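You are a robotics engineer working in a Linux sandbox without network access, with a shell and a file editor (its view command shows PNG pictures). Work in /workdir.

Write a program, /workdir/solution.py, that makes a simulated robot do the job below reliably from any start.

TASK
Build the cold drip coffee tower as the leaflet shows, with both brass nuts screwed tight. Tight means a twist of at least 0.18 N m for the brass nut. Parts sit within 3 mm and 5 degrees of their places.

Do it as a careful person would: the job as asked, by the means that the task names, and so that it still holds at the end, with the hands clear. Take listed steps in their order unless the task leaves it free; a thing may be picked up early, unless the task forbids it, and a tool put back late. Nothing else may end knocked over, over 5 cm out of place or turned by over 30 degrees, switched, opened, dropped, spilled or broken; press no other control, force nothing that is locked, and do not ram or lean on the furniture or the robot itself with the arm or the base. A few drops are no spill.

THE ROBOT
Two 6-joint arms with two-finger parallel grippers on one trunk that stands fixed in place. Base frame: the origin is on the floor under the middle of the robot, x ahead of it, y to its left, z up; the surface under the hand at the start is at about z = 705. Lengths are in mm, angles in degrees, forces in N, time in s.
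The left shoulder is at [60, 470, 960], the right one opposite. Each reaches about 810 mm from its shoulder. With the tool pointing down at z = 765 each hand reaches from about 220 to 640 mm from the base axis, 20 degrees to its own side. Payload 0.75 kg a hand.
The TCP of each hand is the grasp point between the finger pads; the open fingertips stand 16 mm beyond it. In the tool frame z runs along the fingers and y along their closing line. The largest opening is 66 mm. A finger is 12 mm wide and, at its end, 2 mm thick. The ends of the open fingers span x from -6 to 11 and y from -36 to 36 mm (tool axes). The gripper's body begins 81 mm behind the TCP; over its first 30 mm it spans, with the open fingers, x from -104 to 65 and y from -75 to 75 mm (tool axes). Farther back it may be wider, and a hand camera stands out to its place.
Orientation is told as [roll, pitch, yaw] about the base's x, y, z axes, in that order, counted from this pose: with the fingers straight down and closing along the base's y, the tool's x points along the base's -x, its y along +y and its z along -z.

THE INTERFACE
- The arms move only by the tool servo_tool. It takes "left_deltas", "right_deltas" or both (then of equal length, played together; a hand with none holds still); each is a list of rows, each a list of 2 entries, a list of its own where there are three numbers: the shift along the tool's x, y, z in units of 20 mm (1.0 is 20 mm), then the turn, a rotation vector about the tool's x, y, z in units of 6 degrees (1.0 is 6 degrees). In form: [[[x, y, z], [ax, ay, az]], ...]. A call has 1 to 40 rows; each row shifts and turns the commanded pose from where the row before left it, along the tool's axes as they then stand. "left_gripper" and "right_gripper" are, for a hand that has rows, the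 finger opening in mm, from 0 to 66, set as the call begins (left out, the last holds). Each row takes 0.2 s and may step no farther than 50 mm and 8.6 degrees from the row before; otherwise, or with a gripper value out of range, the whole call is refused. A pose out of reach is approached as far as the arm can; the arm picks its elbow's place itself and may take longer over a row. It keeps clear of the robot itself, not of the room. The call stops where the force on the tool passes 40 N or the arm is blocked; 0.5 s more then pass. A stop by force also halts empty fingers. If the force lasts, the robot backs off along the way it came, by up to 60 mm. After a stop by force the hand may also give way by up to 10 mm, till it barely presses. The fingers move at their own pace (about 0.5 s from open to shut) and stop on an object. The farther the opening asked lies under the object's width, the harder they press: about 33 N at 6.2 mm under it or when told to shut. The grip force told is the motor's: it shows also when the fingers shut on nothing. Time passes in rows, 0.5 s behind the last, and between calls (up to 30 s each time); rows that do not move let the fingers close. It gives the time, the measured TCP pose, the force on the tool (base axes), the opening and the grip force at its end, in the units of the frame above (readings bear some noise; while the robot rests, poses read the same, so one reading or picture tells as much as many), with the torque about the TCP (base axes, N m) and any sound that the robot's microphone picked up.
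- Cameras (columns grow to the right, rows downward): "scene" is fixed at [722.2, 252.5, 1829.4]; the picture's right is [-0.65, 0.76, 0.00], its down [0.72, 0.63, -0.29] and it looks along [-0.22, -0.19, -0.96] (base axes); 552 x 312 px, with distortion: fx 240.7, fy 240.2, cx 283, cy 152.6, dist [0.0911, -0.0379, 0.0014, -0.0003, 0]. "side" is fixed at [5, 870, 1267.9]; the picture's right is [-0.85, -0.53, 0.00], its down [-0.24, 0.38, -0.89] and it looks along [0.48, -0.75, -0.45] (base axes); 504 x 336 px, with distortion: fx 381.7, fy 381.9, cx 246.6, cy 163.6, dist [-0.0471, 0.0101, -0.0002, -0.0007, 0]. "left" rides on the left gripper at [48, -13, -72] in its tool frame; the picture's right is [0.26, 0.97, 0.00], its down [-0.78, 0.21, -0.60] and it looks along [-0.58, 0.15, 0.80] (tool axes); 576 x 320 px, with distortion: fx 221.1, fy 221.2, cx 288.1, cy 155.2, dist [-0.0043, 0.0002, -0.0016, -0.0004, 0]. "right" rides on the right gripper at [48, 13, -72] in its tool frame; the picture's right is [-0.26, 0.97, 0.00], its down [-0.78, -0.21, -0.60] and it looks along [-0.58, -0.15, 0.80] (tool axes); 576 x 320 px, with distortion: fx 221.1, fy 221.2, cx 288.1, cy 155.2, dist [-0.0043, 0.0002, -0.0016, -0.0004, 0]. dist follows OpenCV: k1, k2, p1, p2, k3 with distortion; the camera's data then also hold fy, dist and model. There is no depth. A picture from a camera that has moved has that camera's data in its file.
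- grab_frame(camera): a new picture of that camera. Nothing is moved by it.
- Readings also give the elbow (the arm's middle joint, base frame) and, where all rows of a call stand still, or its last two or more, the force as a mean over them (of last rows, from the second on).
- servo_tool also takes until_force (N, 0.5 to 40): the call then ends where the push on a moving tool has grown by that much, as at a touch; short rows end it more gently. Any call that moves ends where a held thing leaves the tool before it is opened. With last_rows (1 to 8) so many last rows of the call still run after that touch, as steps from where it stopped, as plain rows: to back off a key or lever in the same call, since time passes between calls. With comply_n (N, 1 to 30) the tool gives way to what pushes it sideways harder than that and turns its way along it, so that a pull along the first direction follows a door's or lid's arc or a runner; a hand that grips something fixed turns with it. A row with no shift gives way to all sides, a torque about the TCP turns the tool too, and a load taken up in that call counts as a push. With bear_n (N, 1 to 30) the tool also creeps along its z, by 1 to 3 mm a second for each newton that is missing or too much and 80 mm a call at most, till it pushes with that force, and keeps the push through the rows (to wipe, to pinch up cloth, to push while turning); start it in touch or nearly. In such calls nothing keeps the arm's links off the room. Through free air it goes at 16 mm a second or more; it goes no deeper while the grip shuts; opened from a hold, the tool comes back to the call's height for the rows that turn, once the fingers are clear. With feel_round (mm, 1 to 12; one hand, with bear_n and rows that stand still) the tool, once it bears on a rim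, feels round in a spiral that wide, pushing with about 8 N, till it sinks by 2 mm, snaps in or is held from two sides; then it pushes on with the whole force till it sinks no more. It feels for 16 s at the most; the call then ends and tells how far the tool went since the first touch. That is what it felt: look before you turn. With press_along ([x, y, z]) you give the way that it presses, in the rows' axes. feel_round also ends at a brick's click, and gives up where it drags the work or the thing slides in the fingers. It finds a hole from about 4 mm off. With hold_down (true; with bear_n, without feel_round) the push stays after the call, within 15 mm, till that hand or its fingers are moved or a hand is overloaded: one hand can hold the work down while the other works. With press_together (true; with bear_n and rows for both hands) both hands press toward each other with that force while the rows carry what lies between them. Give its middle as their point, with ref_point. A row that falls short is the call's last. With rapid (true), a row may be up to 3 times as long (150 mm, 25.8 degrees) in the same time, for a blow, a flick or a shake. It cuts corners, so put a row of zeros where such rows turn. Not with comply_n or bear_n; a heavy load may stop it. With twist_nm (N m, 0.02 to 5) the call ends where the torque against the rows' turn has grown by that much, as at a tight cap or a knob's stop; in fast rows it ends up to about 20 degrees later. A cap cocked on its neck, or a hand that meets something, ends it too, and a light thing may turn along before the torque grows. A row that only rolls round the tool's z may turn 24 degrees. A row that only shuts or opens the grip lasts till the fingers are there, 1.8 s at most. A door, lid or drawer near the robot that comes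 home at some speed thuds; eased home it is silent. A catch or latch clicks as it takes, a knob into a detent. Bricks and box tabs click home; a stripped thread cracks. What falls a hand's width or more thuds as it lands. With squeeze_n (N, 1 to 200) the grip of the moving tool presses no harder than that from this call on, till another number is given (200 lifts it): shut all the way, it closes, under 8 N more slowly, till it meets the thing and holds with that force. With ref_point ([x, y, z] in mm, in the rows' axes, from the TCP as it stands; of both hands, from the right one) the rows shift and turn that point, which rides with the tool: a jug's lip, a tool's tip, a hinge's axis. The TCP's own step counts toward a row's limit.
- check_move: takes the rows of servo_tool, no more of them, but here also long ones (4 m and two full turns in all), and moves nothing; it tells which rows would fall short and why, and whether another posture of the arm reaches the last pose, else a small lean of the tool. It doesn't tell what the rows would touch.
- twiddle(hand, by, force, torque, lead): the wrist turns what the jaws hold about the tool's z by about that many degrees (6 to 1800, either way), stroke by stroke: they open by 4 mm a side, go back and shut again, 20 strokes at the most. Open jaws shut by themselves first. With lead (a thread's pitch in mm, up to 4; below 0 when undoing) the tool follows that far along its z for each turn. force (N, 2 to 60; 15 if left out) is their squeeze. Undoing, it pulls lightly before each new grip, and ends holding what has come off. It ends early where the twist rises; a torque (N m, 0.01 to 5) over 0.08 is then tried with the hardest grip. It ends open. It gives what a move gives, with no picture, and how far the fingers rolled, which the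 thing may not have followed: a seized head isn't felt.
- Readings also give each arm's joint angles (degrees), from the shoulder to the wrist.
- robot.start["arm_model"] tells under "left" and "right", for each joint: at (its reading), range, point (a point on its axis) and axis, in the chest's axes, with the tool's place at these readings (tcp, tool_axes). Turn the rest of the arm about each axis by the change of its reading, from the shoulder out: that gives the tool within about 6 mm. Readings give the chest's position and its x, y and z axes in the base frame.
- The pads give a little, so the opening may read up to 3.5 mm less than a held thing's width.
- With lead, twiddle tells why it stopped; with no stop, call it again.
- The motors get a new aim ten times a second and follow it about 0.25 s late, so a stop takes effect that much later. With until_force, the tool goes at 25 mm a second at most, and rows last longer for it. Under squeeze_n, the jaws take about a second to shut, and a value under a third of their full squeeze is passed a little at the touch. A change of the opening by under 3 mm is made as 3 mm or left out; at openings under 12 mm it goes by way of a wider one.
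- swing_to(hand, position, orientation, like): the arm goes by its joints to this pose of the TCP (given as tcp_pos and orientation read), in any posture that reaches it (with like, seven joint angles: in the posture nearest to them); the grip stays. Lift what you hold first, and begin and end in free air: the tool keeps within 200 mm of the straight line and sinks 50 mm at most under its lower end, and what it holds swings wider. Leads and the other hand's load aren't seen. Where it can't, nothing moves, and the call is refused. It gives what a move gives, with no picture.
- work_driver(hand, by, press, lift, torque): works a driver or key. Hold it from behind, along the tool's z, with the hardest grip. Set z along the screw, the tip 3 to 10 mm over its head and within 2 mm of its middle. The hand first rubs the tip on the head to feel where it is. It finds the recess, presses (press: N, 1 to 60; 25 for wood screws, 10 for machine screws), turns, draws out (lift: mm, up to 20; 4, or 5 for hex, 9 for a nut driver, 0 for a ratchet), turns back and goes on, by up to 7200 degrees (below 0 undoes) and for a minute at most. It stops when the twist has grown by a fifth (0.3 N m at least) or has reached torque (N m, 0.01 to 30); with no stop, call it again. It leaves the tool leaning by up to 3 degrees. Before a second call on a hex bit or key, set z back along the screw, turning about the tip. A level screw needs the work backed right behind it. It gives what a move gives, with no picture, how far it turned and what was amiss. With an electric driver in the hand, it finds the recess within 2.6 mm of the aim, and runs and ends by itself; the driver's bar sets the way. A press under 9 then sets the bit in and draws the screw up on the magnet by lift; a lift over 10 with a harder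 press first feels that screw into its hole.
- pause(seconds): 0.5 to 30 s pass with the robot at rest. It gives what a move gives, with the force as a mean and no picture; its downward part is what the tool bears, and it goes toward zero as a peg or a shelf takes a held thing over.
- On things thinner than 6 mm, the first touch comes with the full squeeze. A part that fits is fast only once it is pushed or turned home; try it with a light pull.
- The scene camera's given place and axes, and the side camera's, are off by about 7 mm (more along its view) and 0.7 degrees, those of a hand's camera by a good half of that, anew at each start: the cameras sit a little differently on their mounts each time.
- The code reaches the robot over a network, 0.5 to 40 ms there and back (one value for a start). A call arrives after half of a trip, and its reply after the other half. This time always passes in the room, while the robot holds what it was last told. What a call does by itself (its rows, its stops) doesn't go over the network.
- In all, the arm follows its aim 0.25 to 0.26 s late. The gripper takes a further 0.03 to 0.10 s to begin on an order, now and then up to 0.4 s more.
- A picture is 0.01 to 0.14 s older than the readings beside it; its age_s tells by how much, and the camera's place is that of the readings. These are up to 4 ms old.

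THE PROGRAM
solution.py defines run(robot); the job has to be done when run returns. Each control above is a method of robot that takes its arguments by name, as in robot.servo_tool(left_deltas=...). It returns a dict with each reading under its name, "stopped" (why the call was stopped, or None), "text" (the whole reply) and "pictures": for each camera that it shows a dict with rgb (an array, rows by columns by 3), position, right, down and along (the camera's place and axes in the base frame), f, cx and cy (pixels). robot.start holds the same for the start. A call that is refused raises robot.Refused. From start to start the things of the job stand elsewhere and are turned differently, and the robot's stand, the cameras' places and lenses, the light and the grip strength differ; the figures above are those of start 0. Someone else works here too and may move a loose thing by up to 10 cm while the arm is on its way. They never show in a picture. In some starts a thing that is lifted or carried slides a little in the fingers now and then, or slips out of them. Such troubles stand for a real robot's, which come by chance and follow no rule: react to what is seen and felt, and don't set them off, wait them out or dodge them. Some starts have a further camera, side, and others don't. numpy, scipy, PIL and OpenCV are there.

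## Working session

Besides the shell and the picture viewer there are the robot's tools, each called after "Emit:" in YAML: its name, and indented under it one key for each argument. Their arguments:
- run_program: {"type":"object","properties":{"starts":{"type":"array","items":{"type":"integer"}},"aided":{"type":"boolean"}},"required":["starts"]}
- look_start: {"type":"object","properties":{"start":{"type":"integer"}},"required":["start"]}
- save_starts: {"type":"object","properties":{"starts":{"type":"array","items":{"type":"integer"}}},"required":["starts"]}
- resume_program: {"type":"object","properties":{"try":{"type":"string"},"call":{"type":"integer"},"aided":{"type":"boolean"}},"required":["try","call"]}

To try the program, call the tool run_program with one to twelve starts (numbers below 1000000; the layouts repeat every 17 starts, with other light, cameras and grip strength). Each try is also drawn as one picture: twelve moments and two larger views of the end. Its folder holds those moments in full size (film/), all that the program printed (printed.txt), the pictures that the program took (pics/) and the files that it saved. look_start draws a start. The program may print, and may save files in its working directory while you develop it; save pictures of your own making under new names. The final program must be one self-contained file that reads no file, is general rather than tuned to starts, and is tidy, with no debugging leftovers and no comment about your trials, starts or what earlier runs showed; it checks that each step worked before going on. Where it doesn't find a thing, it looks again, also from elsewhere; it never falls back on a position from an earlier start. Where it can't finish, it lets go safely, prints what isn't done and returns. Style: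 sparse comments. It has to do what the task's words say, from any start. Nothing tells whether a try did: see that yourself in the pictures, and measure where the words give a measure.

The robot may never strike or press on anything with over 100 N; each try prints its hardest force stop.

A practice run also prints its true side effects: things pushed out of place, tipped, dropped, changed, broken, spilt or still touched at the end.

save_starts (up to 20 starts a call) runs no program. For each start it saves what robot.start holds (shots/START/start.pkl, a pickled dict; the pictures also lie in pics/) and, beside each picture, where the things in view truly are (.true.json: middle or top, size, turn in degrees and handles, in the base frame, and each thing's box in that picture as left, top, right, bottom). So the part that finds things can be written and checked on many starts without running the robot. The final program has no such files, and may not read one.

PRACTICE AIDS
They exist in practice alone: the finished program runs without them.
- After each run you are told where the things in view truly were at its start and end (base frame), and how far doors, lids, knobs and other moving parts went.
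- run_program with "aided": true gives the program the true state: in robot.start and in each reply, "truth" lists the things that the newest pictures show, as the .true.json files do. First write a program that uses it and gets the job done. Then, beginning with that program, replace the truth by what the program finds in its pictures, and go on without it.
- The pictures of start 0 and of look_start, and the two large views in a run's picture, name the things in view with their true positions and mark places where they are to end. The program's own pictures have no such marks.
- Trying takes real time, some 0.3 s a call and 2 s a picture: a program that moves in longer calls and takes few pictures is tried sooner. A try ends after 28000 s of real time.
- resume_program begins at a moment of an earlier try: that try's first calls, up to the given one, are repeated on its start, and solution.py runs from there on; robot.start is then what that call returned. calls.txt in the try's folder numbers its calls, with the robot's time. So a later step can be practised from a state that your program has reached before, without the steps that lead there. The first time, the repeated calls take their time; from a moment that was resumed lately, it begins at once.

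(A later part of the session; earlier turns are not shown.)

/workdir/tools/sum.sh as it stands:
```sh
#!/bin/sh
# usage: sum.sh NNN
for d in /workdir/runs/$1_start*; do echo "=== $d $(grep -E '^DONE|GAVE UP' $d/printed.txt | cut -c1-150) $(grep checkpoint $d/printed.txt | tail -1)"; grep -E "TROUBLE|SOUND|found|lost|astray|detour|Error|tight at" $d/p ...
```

```bash
cd /workdir; tools/sum.sh 031 190 | awk '/===/{n=0} {if(n++<22)print}'
```

```text
=== /workdir/runs/031_start19 DONE 1451.9 == checkpoint 14 call 860 t 1446 cpu 106
!! TROUBLE call 386 t 714: the right arm was stopped: stopped in row 4 (right hand): the held thing left the tool;  @ install > lay > thread > sink > send > play
 391   lost from the hand shelf 0.0 [360.01  -7.49 952.64]
 409   found [('shelf', ([358.,  -8., 909.]), 0, (1.56))]
 416   found [('shelf', ([358.,  -8., 909.]), 1, (1.64))]
!! TROUBLE call 554 t 984: the left arm was stopped: stopped in row 3 (left hand): the held thing left the tool;  @ install > screw > tighten > roll > play
 604     tight at 0.61 [0.26 0.3  0.24]
 749     tight at 1.35 [0.   0.   0.   0.29 0.25 0.24]
=== /workdir/runs/031_start22 GAVE UP no grasp takes the spreader to the tower == checkpoint 5 call 353 t 684 cpu 91
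!! TROUBLE call 122 t 256: the left arm was stopped: stopped in row 7 (left hand): the held thing left the tool;  @ install > lay > fetch > pick > line > send > play
 124   lost from the hand strainer 0.0 [435.51 417.35 768.49]
 136   found [('strainer', ([446., 489., 713.]), 179, (1.28))]
 145   found [('strainer', ([446., 489., 713.]), 179, (1.53))]
 145   detour ((7.526228783264692), 'left', ([380.15, 238.32, 740.91]), ([0.69, 0.69, 0.21]), (135.0))
 169   found [('strainer', ([363., 218., 723.]), 0, (1.98))]
 178   found [('strainer', ([363., 218., 722.]), 0, (2.17))]
!! TROUBLE call 300 t 584: the filter is not where it was @ install > lay > fetch > pick
 313   found [('filter', ([495., 325., 747.]), 0, (1.67))]
 322   found [('filter', ([495., 326., 747.]), 0, (1.87))]
!! TROUBLE call 388 t 732: the spreader does not sit right @ install > lay
 412   found [('spreader', ([ 472., -211.,  734.]), 57, (0.96)), ('spreader', ([453., 121., 879.]), 37, (0.91))]
 421   found [('spreader', ([ 564., -282.,  753.]), 36, (0.94))]
 475   found [('spreader', ([672., 306., 723.]), 6, (1.22))]
 484   found [('spreader', ([676., 282., 727.]), 7, (1.09)), ('spreader', ([665., 275., 741.]), 172, (1.1))]
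 484   detour ((10.235725548441533), 'left', ([426.41, 320.42, 739.16]), ([0.69, 0.69, 0.21]), (125.00000000000001))
!! TROUBLE call 488 t 984: the spreader is not where it was @ install > lay > fetch > pick
 499   found [('spreader', ([826., 437., 717.]), 16, (1.04))]
 500   found [('spreader', ([856., 358., 734.]), 105, (1.11))]
 552   found [('spreader', ([677., 281., 725.]), 7, (1.15))]
 561   found [('spreader', ([678., 306., 728.]), 40, (1.11))]
=== /workdir/runs/031_start24 DONE 1598.6 == checkpoint 14 call 918 t 1592 cpu 154
!! TROUBLE call 145 t 297: the left arm was stopped: stopped in row 5 (left hand): the held thing left the tool;  @ install > lay > fetch > pick > line > send > play
 147   lost from the hand strainer 0.0 [367.38 333.84 754.72]
 159   found [('strainer', ([373., 333., 723.]), 0, (1.92))]
 168   found [('strainer', ([373., 333., 723.]), 0, (2.12))]
!! TROUBLE call 177 t 370: the left arm was stopped: stopped in row 7 (left hand): the held thing left the tool;  @ install > lay > fetch > pick > line > send > play
 179   lost from the hand strainer 0.0 [369.41 332.28 769.43]
 191   found [('strainer', ([373., 332., 723.]), 0, (1.91))]
 200   found [('strainer', ([373., 332., 723.]), 0, (2.13))]
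!! TROUBLE call 330 t 641: the left arm was stopped: stopped in row 3 (left hand): the held thing left the tool;  @ install > lay > fetch > pick > travel > follow > send > play
 666     tight at 0.73 [0.   0.   0.   0.32 0.34]
 800     tight at 0.84 [0.   0.   0.   0.31 0.35]
=== /workdir/runs/031_start25 GAVE UP the lid does not sit right == checkpoint 13 call 1201 t 1955 cpu 203
!! TROUBLE call 120 t 268: the left arm was stopped: stopped in row 39 (left hand): the held thing left the tool;  @ install > lay > bring > travel > follow > send > play
 122   lost from the hand strainer 0.0 [346.33   5.17 818.55]
 141   found [('strainer', ([ 519., -175.,  739.]), 120, (1.06)), ('strainer', ([349.,   6., 789.]), 0, (2.06)), ('strainer', ([349.,   6., 789.]), 0, (2.0))]
 148   found [('strainer', ([349.,   6., 789.]), 0, (2.2)), ('strainer', ([349.,   6., 789.]), 0, (2.13))]
!! TROUBLE call 539 t 991: the left arm was stopped: stopped in row 3 (left hand): the held thing left the tool;  @ install > screw > tighten > roll > play
!! TROUBLE call 580 t 1044: the left arm was stopped: stopped in row 3 (left hand): the held thing left the tool;  @ install > screw > tighten > roll > play
!! TROUBLE call 636 t 1112: the left arm was stopped: stopped in row 3 (left hand): the held thing left the tool;  @ install > screw > tighten > roll > play
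!! TROUBLE call 678 t 1166: the left arm was stopped: stopped in row 3 (left hand): the held thing left the tool;  @ install > screw > tighten > roll > play
!! TROUBLE call 750 t 1249: the nut is not to be seen on its rod @ install > screw > way_left
 770   found [('nut', ([350.,  94., 928.]), 32, (1.15))]
 779   found [('nut', ([350.,  92., 921.]), 1, (1.43))]
 836     tight at -0.33 [0.32 0.11 0.14 0.29 0.32]
!! TROUBLE call 985 t 1605: the right arm was stopped: stopped in row 3 (right hand): the held thing left the tool;  @ install > screw > tighten > roll > play
!! TROUBLE call 1024 t 1677: the right arm was stopped: stopped in row 3 (right hand): the held thing left the tool;  @ install > screw > tighten > roll > play
!! TROUBLE call 1064 t 1747: the right arm was stopped: stopped in row 3 (right hand): the held thing left the tool;  @ install > screw > tighten > roll > play
1118     tight at 0.13 [0.31 0.28 0.28]
  SOUND 1210 ['heard: thud, thud, thud']
!! TROUBLE call 1216 t 1982: the lid or the tower is not to be seen @ install > lay > bring > gauge
!! TROUBLE call 1220 t 1988: the left arm was stopped: stopped in row 4 (left hand): the force on the tool passed its limit at 40 N (the readings are from after the stop);  @ recover > back_
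!! TROUBLE call 1258 t 2032: the lid does not sit right @ install > lay
1284   found [('lid', ([192.,  17., 731.]), 22, (0.93)), ('lid', ([270., -24., 920.]), 1, (1.08))]
=== /workdir/runs/031_start26 DONE 1375.0 == checkpoint 14 call 803 t 1368 cpu 107
 345   detour ((5.077938380410475), 'right', ([ 609.79, -397.19,  714.  ]), ([0., 0., 1.]), (29.999999999999993))
 367   found [('shelf', ([ 610., -397.,  718.]), 0, (1.79))]
 374   found [('shelf', ([ 610., -397.,  718.]), 0, (2.0))]
!! TROUBLE call 532 t 949: the left arm was stopped: stopped in row 3 (left hand): the held thing left the tool;  @ install > screw > tighten > roll > play
 577     tight at -0.32 [0.28 0.32 0.32]
 693     tight at 0.79 [0.   0.   0.   0.49]
=== /workdir/runs/031_start28 GAVE UP no grasp takes the spreader to the tower == checkpoint 5 call 318 t 619 cpu 86
!! TROUBLE call 90 t 204: the left arm was stopped: stopped in row 7 (left hand): the held thing left the tool;  @ install > lay > fetch > pick > line > send > play
  92   lost from the hand jar 0.0 [493.1  253.41 788.66]
 104   found [('jar', ([493., 254., 741.]), 11, (1.46))]
 113   found [('jar', ([493., 254., 741.]), 11, (1.81))]
!! TROUBLE call 237 t 468: the filter is not where it was @ install > lay > fetch > pick
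 250   found [('filter', ([306., 285., 747.]), 0, (1.19))]
 259   found [('filter', ([306., 285., 747.]), 0, (1.34))]
!! TROUBLE call 266 t 532: the fingers missed the filter @ install > lay > fetch > pick
  SOUND 270 ['heard: thud']
 279   found [('filter', ([308., 283., 747.]), 0, (1.7))]
 288   found [('filter', ([308., 284., 747.]), 0, (1.88))]
!! TROUBLE call 351 t 664: the spreader does not sit right @ install > lay
 375   found [('spreader', ([354.,   4., 868.]), 175, (0.92))]
 382   found []
 434   found [('spreader', ([669., 365., 728.]), 14, (1.33))]
 443   found [('spreader', ([668., 364., 727.]), 15, (1.25)), ('spreader', ([665., 388., 731.]), 7, (1.22))]
 443   detour ((0.5824216090838894), 'left', ([455.38, 401.79, 714.  ]), ([0., 0., 1.]), (45.0))
!! TROUBLE call 447 t 907: the spreader is not where it was @ install > lay > fetch > pick
 458   found [('spreader', ([667., 364., 727.]), 9, (1.07))]
 465   found [('spreader', ([676., 359., 727.]), 58, (1.15))]
 517   found [('spreader', ([672., 365., 729.]), 26, (1.2))]
=== /workdir/runs/031_start31 DONE 1822.7 == checkpoint 14 call 1111 t 1817 cpu 170
!! TROUBLE call 134 t 290: the strainer is not where it was @ install > lay > fetch > pick
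 147   found [('strainer', ([318., 204., 723.]), 0, (1.9))]
 156   found [('strainer', ([319., 203., 723.]), 0, (2.01))]
!! TROUBLE call 575 t 1026: the right arm was stopped: stopped in row 3 (right hand): the held thing left the tool;  @ install > screw > tighten > roll > play
!! TROUBLE call 598 t 1060: the right arm was stopped: stopped in row 3 (right hand): the held thing left the tool;  @ install > screw > tighten > roll > play
!! TROUBLE call 631 t 1108: the right arm was stopped: stopped in row 3 (right hand): the held thing left the tool;  @ install > screw > tighten > roll > play
!! TROUBLE call 664 t 1153: the right arm was stopped: stopped in row 3 (right hand): the held thing left the tool;  @ install > screw > tighten > roll > play
!! TROUBLE call 688 t 1190: the right arm was stopped: stopped in row 3 (right hand): the held thing left the tool;  @ install > screw > tighten > roll > play
!! TROUBLE call 722 t 1237: the right arm was stopped: stopped in row 3 (right hand): the held thing left the tool;  @ install > screw > tighten > roll > play
 784     tight at 1.06 [0.24 0.23 0.26 0.35]
!! TROUBLE call 910 t 1527: the right arm was stopped: stopped in row 3 (right hand): the held thing left the tool;  @ install > screw > tighten > roll > play
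 998     tight at 0.92 [0.23 0.13 0.2  0.26 0.24 0.25]
=== /workdir/runs/031_start32 GAVE UP no grasp takes the spreader to the tower == checkpoint 5 call 307 t 572 cpu 75
!! TROUBLE call 86 t 192: the jar is not where it was @ install > lay > fetch > pick
  99   found [('jar', ([529., 285., 744.]), 0, (1.37))]
 108   found [('jar', ([529., 285., 745.]), 0, (1.55))]
!! TROUBLE call 255 t 484: the filter is not where it was @ install > lay > fetch > pick
 268   found [('filter', ([292., 193., 738.]), 0, (1.67))]
 277   found [('filter', ([291., 193., 737.]), 0, (1.91))]
!! TROUBLE call 339 t 613: the spreader does not sit right @ install > lay
 363   found [('spreader', ([ 414., -146.,  891.]), 58, (0.97)), ('spreader', ([351.,  -9., 825.]), 178, (0.91))]
 372   found []
 426   found [('spreader', ([694., 351., 726.]), 15, (1.32))]
 435   found [('spreader', ([695., 350., 725.]), 17, (1.26)), ('spreader', ([690., 352., 733.]), 4, (1.16))]
!! TROUBLE call 439 t 862: the spreader is not where it was @ install > lay > fetch > pick
 450   found [('spreader', ([706., 378., 726.]), 21, (1.11))]
 457   found [('spreader', ([693., 350., 723.]), 29, (1.2))]
!! TROUBLE call 468 t 919: the fingers missed the spreader @ install > lay > fetch > pick
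 479   found [('spreader', ([728., 339., 712.]), 0, (1.05))]
 484   found [('spreader', ([717., 348., 726.]), 11, (1.16))]
 536   found [('spreader', ([717., 348., 726.]), 17, (1.26))]
 545   found [('spreader', ([719., 349., 728.]), 20, (1.21))]
!! TROUBLE call 545 t 1060: no grasp takes the spreader to the tower @ install > lay > fetch
!! TROUBLE call 549 t 1071: no grasp takes the spreader to the tower @ install > lay > fetch
```

```bash
cd /workdir && ls && wc -l src/*.py && ls runs | tail -12 && cat mk.sh && cat tools/sum.sh
```

```text
ck
dev
mk.sh
pics
runs
shots
solution.py
src
src_old4
src_old5
src_old6
start0
tools
v
   206 src/a_geom.py
   176 src/b_shapes.py
   177 src/c_view.py
   129 src/d_fit.py
    82 src/d_locate.py
   183 src/d_mosaic.py
   197 src/e_arm.py
   101 src/f_room.py
   214 src/g_cell.py
    74 src/h_grasp.py
   188 src/k_hands.py
   512 src/m_tower.py
     9 src/y_run.py
  2248 total
028_start40
028_start47
029_start38
030_start29
031_start19
031_start22
031_start24
031_start25
031_start26
031_start28
031_start31
031_start32
#!/bin/sh
# usage: mk.sh [dev files...]  -> solution.py
cd /workdir && cat src/[a-y]_*.py "$@" > solution.py && python -c "compile(open('solution.py').read(),'s','exec')"
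#!/bin/sh
# usage: sum.sh NNN
for d in /workdir/runs/$1_start*; do echo "=== $d $(grep -E '^DONE|GAVE UP' $d/printed.txt | cut -c1-150) $(grep checkpoint $d/printed.txt | tail -1)"; grep -E "TROUBLE|SOUND|found|lost|astray|detour|Error|tight at" $d/printed.txt | sed 's/np.float64//g; s/array//g; s/the commanded pose is now the measured one//' | cut -c1-${2:-210}; done
```

```bash
cd /workdir && cat src/m_tower.py
```

```text
# ---------------------------------------------------------------- building the tower

Slot = collections.namedtuple("Slot", "kind x z gates")

# Where each part's foot sits on the base, and the openings (receiver, height on it) that it has to pass.
RODS = [("base", 223)]
STACK = [Slot("jar", 0, 21, [("base", 25)]),
         Slot("strainer", 0, 76, [("jar", 62)]),
         Slot("shelf", 0, 105, RODS),
         Slot("cup", 0, 99, [("shelf", 10)]),
         Slot("filter", 0, 118.5, [("cup", 64)]),
         Slot("spreader", 0, 157, [("filter", 66), ("cup", 64)]),
         Slot("sleeve", ROD, 115, RODS),
         Slot("sleeve", -ROD, 115, RODS),
         Slot("shelf", 0, 199, RODS),
         Slot("nut", ROD, 216, RODS),
         Slot("nut", -ROD, 216, RODS),
         Slot("tank", 0, 195, [("shelf", 10)]),
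         Slot("valve", 0, 190, [("tank", 17)]),
         Slot("lid", 0, 263.3, [("valve", 100), ("tank", 74)])]
NUT_SEAT, STROKE = 209.0, rad(300)
TWIST, SLIP_TWIST = 0.33, 0.24


class Builder(Hands):
    """Stacks the parts on the base."""

    def __init__(self, robot):
        super().__init__(robot)
        self.tower, self.slots, self.watcher = [], [], None
        self.goal, self.laid, self.setbacks = None, None, 0

    def receiver(self, gate):
        return [b for b in self.tower if b.kind == gate[0]][-1]

    def mouth(self, slot, k, like=None):
        """The part's pose when its foot is level with a gate, turned as nearly like the given pose as fits."""
        R, gate = self.tower[0].T[:3, :3], slot.gates[k]
        if like is not None and slot.kind == "shelf":
            R = R @ rz(np.pi * (like[:3, 0] @ R[:, 0] < 0))
        elif like is not None:
            R = turn_onto(like[:3, 2], R[:, 2]) @ like[:3, :3]
        return pose(apply(self.receiver(gate).T, (slot.x, 0, gate[1])), R)

    def seat(self, slot, like=None):
        T = self.mouth(slot, -1, like)
        return T @ pose((0, 0, slot.z - (inverse(self.tower[0].T) @ T)[2, 3]))

    def above(self, slot, like=None):
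        receiver, height = self.receiver(slot.gates[0]), slot.gates[0][1]
        rim = 0 if receiver.kind == "base" else receiver.shape.height - height
        return shifted(self.mouth(slot, 0, like), (rim + 22) * EZ)

    def stations(self, slot):
        low, high = self.seat(slot), self.above(slot)
        return [shifted(low, (high - low)[:3, 3] * k) for k in np.linspace(0, 1, 2 + int((high - low)[2, 3] / 50))]

    def level(self):
        """Stands the tower's model upright on the table again and draws its parts toward their seats."""
        base = self.tower[0]
        level = pose(base.middle, turn_onto(base.T[:3, 2], EZ)) @ pose(-base.middle) @ base.T
        level[2, 3] = TABLE
        for part, slot in zip(self.tower[1:], self.slots):
            T = inverse(base.T) @ part.T
            R = rz(np.pi * (T[0, 0] < 0)) if part.kind == "shelf" else levelled(T)[:3, :3]
            part.T = level @ nudged(T, 0.4 * difference(pose((slot.x, 0, slot.z), R), T))
        base.T = level

    def measure(self, arm, part, loose, reach=14):
        """Fits tower and part to new pictures, in the arm's own frame; tells whether both were found."""
        own = arm.look()
        views, tower, others = [own], self.tower, self.things
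        on_base = inverse(tower[0].T) @ part.T
        self.level()
        part.T = arm.T @ arm.hold if arm.held is part else tower[0].T @ on_base
        if self.watcher is not None:
            side = self.watcher.look()
            side.hidden = hand_solids(arm)
            fit([freedom(tower, (3, 3, 1.5), (0.3, 0.3, 1))], [side], others, 10, [side])
            seen_from = inverse(tower[0].T) @ side.T
            views.append(side)
        fit([freedom(tower, (2, 2, 1.5), (0.4, 0.4, 0.6))], [own], others, 14, [own])
        if self.watcher is not None:
            side.T = tower[0].T @ seen_from
        if arm.held is not part:
            part.T = tower[0].T @ on_base
        fit([loose(part)], views, others, reach, views)
        play = [freedom([b], (0.7, 0.7, 0.2), (0.4, 0.4, 0.4 * (b.kind == "shelf"))) for b in tower[1:]]
        fit([freedom(tower, (1.5, 1.5, 1), (0.3, 0.3, 0.4)), loose(part)] + play, views, others, 4, [own])
        found = sum(b.score * b.seen for b in tower) / (sum(b.seen for b in tower) + 1)
        found = found > 0.45 and part.score > 0.35
        if found and arm.held is part:
            arm.hold = inverse(arm.T) @ part.T
        say("    measured", round(sum(b.score * b.seen for b in tower) / (sum(b.seen for b in tower) + 1), 2), round(part.score, 2), part.seen, np.sqrt(np.diag(part.spread))[:3])  # DEV
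        keep(views, tower + [part], others)  # DEV
        return found

    def gauge(self, arm):
        """Measures how the held part lies to the tower, also after it has slid in the fingers."""
        axes, pinch = arm.T[:3, :3], apply(arm.T, PINCH)
        for wide in (1, 2.5):
            play = (2.5 * wide, 1.2, 2.5 * wide), (1.5, 4 * wide, 1.2 * wide)
            if self.measure(arm, arm.held, lambda part: freedom([part], *play, axes, pinch), int(14 * wide)):
                return
        raise Trouble(f"the {arm.held.kind} or the tower is not to be seen")

    def thread(self, arm, slot, k):
        """Lowers the held part through a gate."""
        part = arm.held
        depth = min(7.0, (self.mouth(slot, k) - self.seat(slot))[2, 3] + 2)
        lever = ROD if part.kind == "shelf" else min(part.shape.tubes[0, 1], 12)

        def goal(height):
            return shifted(self.mouth(slot, k, arm.T @ arm.hold), height * EZ) @ inverse(arm.hold)

        def miss():
            self.gauge(arm)
            x = difference(part.T, self.mouth(slot, k, part.T))
            say("    off gate", x[:3], deg(x[3:]))  # DEV
            return x

        for attempt in range(8):
            for again in range(4 if k == 0 else 1):
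                if k == 0:
                    arm.sink(goal(6))
                else:
                    arm.line(goal(3), 6)
                x = miss()
                if norm(x[:2]) + ROD * abs(x[5]) < 0.8 + 0.25 * again and norm(x[3:5]) < rad(1.5 + 0.5 * again):
                    break
            arm.advance(-(x[2] + depth) * EZ)
            for radii in ((2, 3), (3, 4.5), ()):
                x = miss()
                if x[2] + lever * norm(x[3:5]) < -2.2:
                    return
                if radii:
                    say("    stir", radii)  # DEV
                    arm.stir(goal(-depth), radii)
            arm.line(shifted(arm.T, 7 * EZ), 5)
        raise Trouble(f"the {part.kind} does not go in")

    def lower(self, arm, slot):
        """Brings the held part down to its seat, or as near as the fingertips let it."""
        part, before = arm.held, np.inf
        for attempt in range(7):
            x = difference(part.T, self.seat(slot, part.T))
            say("    off seat", x[:3], deg(x[3:]))  # DEV
            if x[2] < 1.5 or x[2] < 4.5 and before < 7 and x[2] > before - 0.8:
                return
            T, before = shifted(self.seat(slot, part.T), -0.8 * attempt * EZ) @ inverse(arm.hold), x[2]
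            if attempt > 3:
                arm.stir(T, (2, 3))
            elif x[2] > 12:
                arm.line(T, 6)
            else:
                arm.advance(-(x[2] + 0.5) * EZ)
            self.gauge(arm)
        raise Trouble(f"the {part.kind} does not come down to its seat")

    def bring(self, arm, slot):
        """Carries the held part over its slot and has the other hand watch."""
        part = arm.held
        self.travel(arm, arm.reach(self.above(slot, self.goal) @ inverse(arm.hold)))
        part.T = arm.T @ arm.hold
        postures = [arm.q, arm.reach(self.seat(slot, part.T) @ inverse(arm.hold))]
        r = 6 if part.kind == "shelf" else part.shape.tubes[:, 1].max() + 2
        ring = [r * rz(a)[:, 0] + [x, 0, 0] for a in np.arange(6) * 1.05 for x in ((-ROD, ROD) if r == 6 else (0,))]
        points = np.vstack([apply(shifted(T, z * EZ), ring) for T, z in (
            (self.above(slot), 4), (self.above(slot), -20), (self.above(slot), -40), (self.seat(slot), 12),
            (self.above(slot), 0.5 * part.shape.height))])
        self.watcher = self.post(arm, points, postures, 200.0 if slot.kind == "shelf" else 160.0)
        self.gauge(arm)

    def dismiss(self):
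        if self.watcher is not None:
            self.park(self.watcher)
        self.watcher = None

    def over_slot(self, part, slot):
        """How far a part at its slot has to rise to be free of the tower."""
        x = difference(self.above(slot), part.T)
        return max(x[2], 0) if norm(x[:2]) < 30 else 0

    def fetch(self, slot):
        """Picks up a part for the slot, after setting it down in a handier pose if need be; gives the arm."""
        goals = self.stations(slot)
        for _ in range(4):
            loose = [b for b in self.things if b.kind == slot.kind and b not in self.tower]
            plan = max((self.planner(b, styles(b.kind)[0])(goals) for b in loose), key=lambda p: p.merit)
            say(f"  {slot.kind} plan", plan.merit, plan.arm and plan.arm.name, plan.part.middle, deg(plan.part.tilt), plan.arm and plan.grasp[:3, 3], plan.arm and deg(angle(plan.grasp[:3, 2], -EZ)))  # DEV
            detour = self.rearrangement(plan.part, goals) if plan.merit < len(self.tried) else None
            if detour is None and plan.merit < 0:
                break
            say("  detour", detour and (detour.merit, detour.arm.name, detour.goal[:3, 3], detour.goal[:3, 2], deg(angle(detour.grasp[:3, 2], -EZ)))) if detour else 0  # DEV
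            self.goal = None if detour else plan.goal
            self.pick(detour or plan, max(45, self.over_slot(plan.part, slot)))
            self.setbacks = 0
            if detour is None:
                return plan.arm
            self.set_down(detour.arm, detour.goal)
            self.tried = []
            self.regain()
        raise Trouble(f"no grasp takes the {slot.kind} to the tower")

    def seated(self, part, slot):
        x = difference(part.T, self.seat(slot, part.T))
        say("    placed", x[:3], deg(x[3:]))  # DEV
        return norm(x[:2]) < 4.5 and -10 < x[2] < 3 and norm(x[3:]) < rad(5)

    def lay(self, slot):
        """Puts a part on its seat, lets it go and looks whether it has stayed there."""
        arm = next((arm for arm in self.arms if arm.held is not None), None) or self.fetch(slot)
        part = arm.held
        self.bring(arm, slot)
        for k in range(len(slot.gates)):
            self.thread(arm, slot, k)
        self.lower(arm, slot)
        self.release(arm)
        self.lost.append(part)
        for up in (22, 10):
            arm.line(shifted(arm.T, up * EZ), 8, rest=2)
            part.T = self.seat(slot, part.T)
            if self.measure(arm, part, lambda b: freedom([b], (1.8, 1.8, 2.5), (2.5, 2.5, 0.5))) and self.seated(part, slot):
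                self.laid = self.lost.pop()
                return
        raise Trouble(f"the {part.kind} does not sit right")

    def install(self, slot):
        if self.laid is None:
            self.lay(slot)
            self.dismiss()
        if slot.kind == "nut":
            self.screw(self.laid)
            slot = slot._replace(z=NUT_SEAT)
        self.tower.append(self.laid)
        self.slots.append(slot)
        self.laid, self.tried = None, []
        self.level()

    # ------------------------------------------------------------ getting over troubles

    def resight(self):
        """Finds the tower again, wherever near it has been pushed."""
        base, parts = self.tower[0], self.tower + [self.laid] * (self.laid is not None)
        views = self.look_at(base.middle + 0.5 * max(b.middle[2] - TABLE for b in parts) * EZ)
        others = [b for b in self.obstacles(*parts) if b in self.things]
        on_base, start, trials = [inverse(base.T) @ b.T for b in parts], base.T, []

        def put(T):
            for body, local in zip(parts, on_base):
                body.T = T @ local

        for turn in rad(np.arange(-30, 31, 3)):
            put(start @ spin(turn))
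            merit, offset = sweep(parts, views, others, lattice(114, 3))
            trials.append((merit, shifted(base.T, offset)))
        put(max(trials, key=lambda t: t[0])[1])
        score = fit([freedom(parts, (4, 4, 1), (0.2, 0.2, 2))], views, others, 12)
        say("  resight", score, difference(base.T, start)[:3], deg(difference(base.T, start)[5]), [round(b.score, 2) for b in parts])  # DEV
        keep(views, parts, others)  # DEV
        if score < 0.4:
            put(start)
            raise Trouble("the tower is not to be seen")
        self.level()

    @property
    def slot(self):
        return STACK[min(len(self.slots), len(STACK) - 1)]

    def back_off(self, arm):
        """Takes a hand away from whatever it touches; notes a part that has left it."""
        arm.anchor()
        part = arm.held
        if part is not None:
            arm.send([], 4)
            part.T = arm.T @ arm.hold
            if abs(arm.opening + 1.2 - arm.style.width) > 5:
                say("  lost from the hand", part.kind, arm.opening, part.middle)  # DEV
                arm.held = None
                self.lost.append(part)
            else:
                arm.line(shifted(arm.T, self.over_slot(part, self.slot) * EZ), 8)
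        if arm.held is None and abs(arm.ik(arm.hand_pose(*PARK)) - arm.q).max() > rad(5):
            arm.grip(min(OPEN, arm.opening + 22 if part is None else arm.style.opening))
            away = shifted(arm.T @ pose((0, 0, -25)), 15 * EZ)
            if arm.ik(away) is not None:
                arm.line(away)

    def regain(self):
        """Finds the parts that are not where they were known to be, also on the tower."""
        while self.lost:
            part, slot, floors = self.lost[-1], self.slot, []
            if norm((part.T - self.tower[0].T)[:2, 3]) < 200:
                tops = [s.z + SHAPES[s.kind].height for s in self.slots if s.kind == "shelf" or s is self.slots[-1]]
                gates = [self.mouth(slot, k)[2, 3] - TABLE for k in range(len(slot.gates))]
                for z in [slot.z, 25] + tops + gates:
                    if all(abs(TABLE + z - 3 - floor) > 7 for floor in floors):
                        floors.append(TABLE + z - 3)
            self.find_again(part, floors)
            self.lost = [b for b in self.lost if b is not part]
            if self.seated(part, slot):
                self.laid = part

    def recover(self):
        """Frees the hands after a step has failed and looks how things stand; a hold that fails again is given up."""
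        self.watcher, self.setbacks = None, self.setbacks + 1
        at_tower = any(norm((arm.T - self.tower[0].T)[:2, 3]) < 160 for arm in self.arms)
        for arm in self.arms:
            self.back_off(arm)
        if at_tower:
            self.resight()
        for arm in self.arms:
            if arm.held is not None and (self.setbacks > 2 or self.goal is None):
                self.put_aside(arm)
        self.regain()

    def persist(self, step, *args):
        for attempt in range(9):
            try:
                if attempt:
                    self.recover()
                return step(*args)
            except MISHAPS as trouble:
                reason = trouble
                troubled(self, trouble)  # DEV
        raise reason

    def build(self):
        self.survey()
        self.take_stock(["board", "board", "base"] + [slot.kind for slot in STACK])
        self.tower = [b for b in self.things if b.kind == "base"]
        self.level()
        checkpoint(self, "stock")  # DEV
        self.persist(self.draw_near)
        checkpoint(self, "near")  # DEV
        self.go_on()

    def go_on(self):
        for slot in STACK[len(self.slots):]:
            self.persist(self.install, slot)
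            checkpoint(self, str(len(self.slots)))  # DEV
        for arm in self.arms:
            self.park(arm)

    def give_up(self):
        """Puts back what a hand holds and takes both hands away."""
        for arm in self.arms:
            with contextlib.suppress(*MISHAPS):
                self.back_off(arm)
                if arm.held is not None:
                    self.put_aside(arm)
        for arm in self.arms:
            with contextlib.suppress(*MISHAPS):
                self.park(arm)

    # ------------------------------------------------------------ screwing the nuts

    def around(self, arm, nut, up=0.0):
        """The upright tool on the nut's axis, wound back for a stroke."""
        T = pose(nut.T[:3, 3] + (20 + up) * EZ, ry(np.pi))
        return T @ spin(-STROKE / 2 - arm.reach(T)[5])

    def way_left(self, arm, nut):
        """Looks how high the nut still stands over the shelf."""
        if not self.measure(arm, nut, lambda nut: freedom([nut], (0.5, 0.5, 1.2), (0.5, 0.5, 0))):
            if self.setbacks > 1:
                self.laid, self.lost = None, [nut]
            raise Trouble("the nut is not to be seen on its rod")
        return (inverse(self.tower[0].T) @ nut.T)[2, 3] - NUT_SEAT

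    def tighten(self, arm, idle, step):
        """Turns the gripped nut in steps till it holds, the pads slip or the stroke ends; gives the twist it bore."""
        twists, turned, width = [], 0.0, arm.opening
        while turned < STROKE:
            if not twists:
                start = arm.T
            turn = min(rad(10) if twists else step, STROKE - turned + rad(5))
            twist, turned = arm.roll(turn, 2) - idle, turned + turn
            if twist > TWIST:
                twist = (twist + arm.roll(rad(1), 3) - idle) / 2
            say("      twist", deg(turned), twist, arm.opening, (arm.T - start)[:2, 3])  # DEV
            twists = twists + [twist] if twist > 0.09 else []
            slipping = len(twists) > 3 or abs(arm.opening - width) > 1.5 or norm((arm.T - start)[:2, 3]) > 3.5
            if twist > TWIST or twists and slipping:
                arm.roll(-rad(2))
                break
        return max(twists, default=0.0)

    def screw(self, nut):
        """Runs a nut that sits on its rod down to the shelf and tightens it."""
        arm = min(self.arms, key=lambda arm: norm(arm.shoulder - nut.middle))
        self.park(self.other(arm))
        arm.grip(44, 4)
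        self.travel(arm, arm.reach(self.around(arm, nut, 25)))
        idle, twists = [], []
        for stroke in range(16):
            left = self.way_left(arm, nut)
            off = difference(arm.T, self.around(arm, nut))[:3]
            say("    stroke", stroke, left, off)  # DEV
            if norm(off[:2]) > 2.5 or abs(off[2]) > 4:
                arm.sink(self.around(arm, nut), 0.8)
                arm.relax()
            else:
                arm.send([shifted(arm.aim, -off * [0.6, 0.6, 0.8])])
            arm.grip(0, 6, squeeze_n=200)
            if abs(arm.opening - 28) > 2.5:
                raise Trouble("the fingers missed the nut")
            if left > 3.5 and stroke < 4:
                idle.append(arm.roll(STROKE, 2))
            else:
                twists.append(self.tighten(arm, np.median(idle or [0.12]), rad(30 if left > 2.2 else 20)))
            arm.grip(44, 2)
            if max(twists, default=0) > TWIST or sum(twist > SLIP_TWIST for twist in twists) > 2:
                arm.line(shifted(arm.T, 20 * EZ))
                left = self.way_left(arm, nut)
                say("    tight at", left, np.array(twists))  # DEV
                if left > 2.5:
                    raise Trouble("the nut jams above the shelf")
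                return
            arm.roll(-STROKE / 2 - arm.q[5], 1)
        raise Trouble("the nut does not get tight")

    # ------------------------------------------------------------ drawing the base near

    def rod_grasp(self, arm, poses):
        """The best hold on the arm's own rod with the base at all these poses, and its ease."""
        base = self.tower[0]
        x = ROD * arm.side * np.sign(base.T[1, 0])
        grasps = [pose((x, 0, 0), base.T[:3, :3].T) @ grasp(height, rad(heading) * -arm.side, rad(lean))
                  for height in (48, 65, 85) for heading in range(-30, 91, 15) for lean in (50, 58, 66)]
        least = np.full(len(grasps), 14.0)
        for T, back in [(T, np.eye(4)) for T in poses] + [(poses[0], pose((0, 0, -50))), (poses[-1], pose((0, 0, -35)))]:
            tools = [T @ G @ back for G in grasps]
            least = np.minimum(least, ease(self, arm, tools, 40, self.obstacles(base), Body("base", T)))
            hand = hand_balls(40, arm.side)
            across = [(apply(inverse(T) @ tool, hand[:, :3])[:, 0] * np.sign(x) - hand[:, 3]).min() for tool in tools]
            least = np.minimum(least, np.array(across) - 5)
        least -= np.array([0.03 * G[2, 3] + abs(G[0, 2]) - 2 for G in grasps])
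        return grasps[least.argmax()], least.max()

    def site(self):
        """Where on the table both hands reach the tower best."""
        base = self.tower[0]
        boards = [b for b in self.things if b.kind == "board"]
        nearest = np.mean([b.middle[0] for b in boards]) - 135 if boards else base.middle[0] - 150
        balls, bodies = base.shape.balls(), self.obstacles(base)
        balls = balls[balls[:, 2] < 23] + [0, 0, 0.1, 0]
        goals = [pose((x, y, TABLE), base.T[:3, :3]) for x in max(nearest, 345) + np.arange(0, 100, 10)
                 for y in base.T[1, 3] + np.arange(-80, 81, 10)]
        for T in sorted(goals, key=lambda T: T[0, 3] + 0.9 * abs(T[1, 3] + 15) + 0.1 * abs((T - base.T)[1, 3])):
            steps = [shifted(base.T, (T - base.T)[:3, 3] * k) for k in np.linspace(0, 1, 8)]
            room = [min(b.shape.distance(apply(inverse(b.T) @ S, balls[:, :3])).min() for b in bodies) - 6 for S in steps]
            if min(room) > min(room[0] - 1, 10):
                return T
        return base.T

    def sight_base(self, arms):
        base, views = self.tower[0], [arm.look() for arm in arms]
        for view, arm in zip(views, arms):
            view.hidden = hand_solids(self.other(arm))
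        before = base.T
        score = fit([freedom(self.tower, (5, 5, 1), (0.2, 0.2, 2))], views, self.things, 16)
        say("    base", score, difference(base.T, before)[:3], deg(difference(base.T, before)[3:]))  # DEV
        keep(views, self.tower, self.things)  # DEV
        self.level()
        return score > 0.35

    def draw_near(self):
        """Slides the base by its rods to where both hands reach it."""
        base, goal = self.tower[0], self.site()
        say("  site", goal[:3, 3], "from", base.T[:3, 3])  # DEV
        if norm((goal - base.T)[:3, 3]) < 15:
            return
        path = [shifted(base.T, (goal - base.T)[:3, 3] * k) for k in np.linspace(0, 1, 4)]
        holds = [self.rod_grasp(arm, path) for arm in self.arms]
        say("  rods", [(round(m, 1), G[:3, 3], G[:3, 2]) for G, m in holds])  # DEV
        if min(merit for _, merit in holds) < 0:
            raise Trouble("the base's rods are out of reach")
        for arm, (G, _) in zip(self.arms, holds):
            arm.grip(40, 4)
            self.travel(arm, arm.reach(base.T @ G @ pose((0, 0, -50))))
        if not self.sight_base(self.arms):
            raise Trouble("the base is not where it was")
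        for arm, (G, _) in zip(self.arms, holds):
            arm.glide(base.T @ G)
            arm.grip(0, 7, squeeze_n=15)
            say("    opening", arm.opening)  # DEV
        if all(abs(arm.opening - 13) < 3 for arm in self.arms):
            way = (goal - base.T)[:3, 3]
            shares = np.linspace(0, 1, int(norm(way) / 7) + 2)
            starts = [arm.T for arm in self.arms]
            rows = {arm.name + "_deltas": arm.rows(arm.aims_through([shifted(T, way * k) for k in shares]))
                    for arm, T in zip(self.arms, starts)}
            longest = max(map(len, rows.values())) + 1
            reply = self.arms[0].call("servo_tool", **{k: r + [STILL] * (longest - len(r)) for k, r in rows.items()})
            if reply["stopped"]:
                for arm in self.arms:
                    arm.anchor()
            base.T = shifted(base.T, np.mean([(arm.T - T)[:3, 3] for arm, T in zip(self.arms, starts)], 0) * [1, 1, 0])
            say("    dragged", reply["stopped"], base.T[:3, 3])  # DEV
        for arm in self.arms:
            arm.relax()
        for arm in self.arms:
            arm.grip(40)
            arm.line(arm.T @ pose((0, 0, -35)), rest=2)
        found = self.sight_base(self.arms)
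        for arm in self.arms:
            self.park(arm)
        if not found or norm((goal - base.T)[:3, 3]) > 15:
            raise Trouble("the base did not come along")
```

```bash
cd /workdir && cat src/k_hands.py
```

```text
# ---------------------------------------------------------------- picking and setting down

HOVER = pose((12, 0, -65))
Plan = collections.namedtuple("Plan", "merit part arm style grasp goal")


class Hands(Cell):
    """Picks things up and lets them go."""

    def comfort(self, arm, part, style, chosen, poses, picking=False):
        """For each chosen grasp, the best turn about the part's axis and the ease with the part at all these poses."""
        tools = [spin(a) @ style.grasps[k] for k in chosen for a in style.turns]
        stations = [(T, np.eye(4)) for T in poses] + [(poses[0], HOVER)] * picking
        bodies, least = self.obstacles(part), np.full(len(tools), 14.0)
        for T, back in stations:
            live = np.flatnonzero(least > -8)
            least[live] = np.minimum(least[live], ease(self, arm, [T @ tools[k] @ back for k in live],
                                                       style.opening, bodies, Body(part.kind, T)))
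        outward = unit((poses[0][:3, 3] - arm.shoulder) * [1, 1, 0])
        least += [0.8 * (poses[0] @ G)[:3, 0] @ -outward for G in tools]
        for tried, k in itertools.product(self.tried * picking, np.flatnonzero(least > 0)):
            x = difference(poses[0] @ tools[k], tried)
            least[k] *= 0.4 if norm(x[:3]) < 20 and norm(x[3:]) < rad(22) else 1
        least = least.reshape(len(chosen), -1)
        return style.turns[least.argmax(1)], least.max(1)

    def planner(self, part, style):
        """Gives a function that finds the best way to take the part through goal poses."""
        every, lifted = np.arange(len(style.grasps)), [part.T, shifted(part.T, 45 * EZ)]
        picks = [(arm, *self.comfort(arm, part, style, every, lifted, picking=True)) for arm in self.arms]

        def plan(goals):
            plans = [Plan(-99, part, None, style, None, None)]
            for arm, here, first in picks:
                live = np.flatnonzero(first > -2)
                if len(live):
                    there, second = self.comfort(arm, part, style, live, goals)
                    worst = np.minimum(first[live], second)
                    k = np.argmax(worst + 3 * np.minimum(worst - 4, 0) + 0.15 * (first[live] + second) - style.costs[live])
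                    plans.append(Plan(worst[k], part, arm, style, spin(here[live[k]]) @ style.grasps[live[k]],
                                      goals[0] @ spin(there[k] - here[live[k]])))
            return max(plans, key=lambda p: p.merit)

        return plan

    def refit(self, part, view):
        """Places a resting part anew by one picture; tells whether it is still about there."""
        before = part.T
        loose = part.tilt > rad(2)
        axes = part.T[:3, :3]
        fit([freedom([part], (3, 3, 1.2), (0, 0, 0)),
             freedom([part], (0, 0, 0), (3 if loose else 0.5,) * 2 + (1.5 * (part.kind == "shelf"),), axes)],
            [view], self.things, 14, [view])
        say("    refit", part.kind, part.middle - apply(before, part.shape.middle), round(part.score, 2), part.seen)  # DEV
        keep([view], [part], self.things)  # DEV
        if part.score < 0.35:
            part.T = before
        return part.score >= 0.35

    def pick(self, plan, lift=45.0):
        _, part, arm, style, G, _ = plan
        self.park(self.other(arm))
        self.tried.append(part.T @ G)
        arm.grip(style.opening, 4)
        self.travel(arm, arm.reach(part.T @ G @ HOVER))
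        arm.send([], 1)
        arm.learn(part.T @ G @ HOVER)
        self.lost.append(part)
        if not self.refit(part, arm.look()):
            raise Trouble(f"the {part.kind} is not where it was")
        tips = carried(part.T @ G, hand_balls(style.opening, arm.side))
        T = shifted(part.T @ G, np.clip(1 - gaps(tips, [], floor=lowest(part)).min(), 0, 4) * EZ)
        x = difference(arm.T, T @ HOVER)
        if norm(x[:3]) > 30 or norm(x[3:]) > rad(15):
            raise Trouble(f"the hand is not over the {part.kind}")
        arm.glide(T)
        for _ in range(2):
            if norm(arm.learn(T)) < 2:
                break
            arm.line(T @ pose((0, 0, -14)))
            arm.line(T, 6, T @ pose((0, 0, -14)))
        say("    at grasp", difference(arm.T, T)[:3], (T - part.T @ G)[2, 3])  # DEV
        if norm(difference(arm.T, T)[:3]) > 6:
            raise Trouble(f"the hand does not get to the {part.kind}")
        arm.grip(0, 8, squeeze_n=GRIPS[part.kind][3])
        say("    opening", arm.opening)  # DEV
        if abs(arm.opening + 1.2 - style.width) > 3:
            raise Trouble(f"the fingers missed the {part.kind}")
        arm.held, arm.hold, arm.style = part, inverse(arm.T) @ part.T, style
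        self.lost.remove(part)
        arm.line(shifted(arm.T, lift * EZ), 8)

    def release(self, arm):
        part = arm.held
        part.T = arm.T @ arm.hold
        arm.grip(arm.style.opening, 3)
        arm.held = None

    def set_down(self, arm, goal):
        """Lets the held part go at a resting pose, where it may still settle."""
        T = shifted(goal @ inverse(arm.hold), 2 * EZ)
        self.travel(arm, arm.reach(shifted(T, 43 * EZ)))
        arm.glide(T)
        self.lost.append(arm.held)
        self.release(arm)
        arm.line(arm.T @ HOVER)

    def free_places(self, part):
        """A few places on the boards with room for a part, the best first."""
        edge = np.array([112, 160]) - min(part.shape.radius, 45)
        places = [np.r_[apply(b.T, p)[:2], TABLE + 9] for b in self.things if b.kind == "board"
                  for p in lattice(160, 16) if (abs(p[:2]) < edge).all()]
        places = np.array(places or [np.r_[part.middle[:2], TABLE]])
        bodies = [b for b in self.obstacles(part) if b.kind != "board"]
        room = np.min([gaps(np.c_[places + z * EZ, 0 * places[:, 0]], bodies, 110, floor=0) for z in (5, 40, 80)], axis=0)
        chosen = []
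        for count, arm in zip((5, 8), sorted(self.arms, key=lambda arm: norm(arm.shoulder - part.middle))):
            reach = norm((places - arm.shoulder)[:, :2], axis=1)
            for k in np.argsort(0.25 * abs(reach - 400) + np.maximum(reach - 560, 0) - room):
                if len(chosen) < count and all(norm(places[k] - p) > 50 for p in chosen):
                    chosen.append(places[k])
        return chosen

    def rests(self, part):
        """Groups of poses in which a part can be set down: upright, else on its side, else turned as it is."""
        R, headings = part.T[:3, :3], rad(np.arange(0, 360, 45))
        if part.kind == "shelf":
            tiers = [[rz(a) @ levelled(part.T)[:3, :3] for a in rad([0, 30, -30, 60, -60, 90])]]
        else:
            # A flat part that is let go on its rim, leaning a little, falls onto its foot.
            sides = [ry(rad(tilt)) for tilt in ((78, 90) if part.shape.height < 20 else (90,))] + [R]
            tiers = [[np.eye(3)] * (part.kind != "valve")] + [[rz(a) @ side for a in headings] for side in sides]
        bodies, balls = self.obstacles(part), part.shape.balls()
        for turns, place in itertools.product(tiers, self.free_places(part)):
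            poses = [resting(part.kind, place, R) for R in turns]
            yield [T for T in poses if gaps(carried(shifted(T, 6 * EZ), balls), bodies).min() > 2]

    def rearrangement(self, part, goals):
        """A plan that sets a part down where it is easier to take on to the goals, if there is one."""
        start, (usual, spare) = part.T, styles(part.kind)
        planners = [self.planner(part, style) for style in (usual, spare)]
        for poses in self.rests(part):
            plans = [plan([T, shifted(T, 45 * EZ)]) for T in poses for plan in planners]
            for plan in sorted([p for p in plans if p.merit > 0], key=lambda p: -p.merit)[:3]:
                part.T = plan.goal
                onward = part.tilt > rad(115) or self.planner(part, usual)(goals).merit > 3
                part.T = start
                if onward:
                    return plan
        return None

    def put_aside(self, arm):
        """Sets the held part down on a free place."""
        style = arm.style._replace(grasps=[inverse(arm.hold)])
        for T in itertools.chain.from_iterable(self.rests(arm.held)):
            (turn,), (merit,) = self.comfort(arm, arm.held, style, [0], [T, shifted(T, 45 * EZ)])
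            if merit > 0:
                return self.set_down(arm, T @ spin(turn))
        raise Trouble(f"there is no place for the {arm.held.kind}")

    def post(self, arm, points, postures, distance=160.0):
        """Sends the other arm to watch these points from the side; gives it, or None if there is no room."""
        watcher, target = self.other(arm), points.mean(0)
        sample = next(v for v in self.views if v.chain is watcher)
        own = unit((arm.camera(arm.told)[:3, 3] - target) * [1, 1, 0])
        directions = [heading_to(a, e) for a in rad(np.arange(0, 360, 20)) for e in rad([14, 28, 45])]
        screens = [b for b in self.things if b is not arm.held] + hand_solids(arm)
        theirs = np.vstack([arm_balls(arm, q, self.outfit(arm))[::2] for q in postures])
        for distance in (distance, distance + 50):
            posts = []
            clear = [~np.any([b.blocks(points, target + d * distance) for b in screens], axis=0) for d in directions]
            for q, k, gap in viewpoints(self, watcher, target, directions, distance):
                gap = min(gap, apart(arm_balls(watcher, q, self.outfit(watcher))[::2], theirs) - 25) if gap > 5 else gap
                if gap > 5:
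                    seen = (clear[k] & sample.sees(sample.project(points, watcher.fk(q) @ watcher.mount)[0])).mean()
                    posts.append((30 * seen + 12 * abs(np.cross(own, directions[k])[2]) + 0.4 * min(gap, 25)
                                  - 10 * abs(directions[k][2] - 0.35) - abs(q[3]) - 0.5 * abs(q[5]), q))
            for _, q in sorted(posts, key=lambda p: -p[0])[:3]:
                try:
                    route = self.route(watcher, watcher.q, q)
                except Trouble:
                    continue
                watcher.grip(OPEN, 1)
                watcher.follow(route, rest=2)
                return watcher
        return None
```

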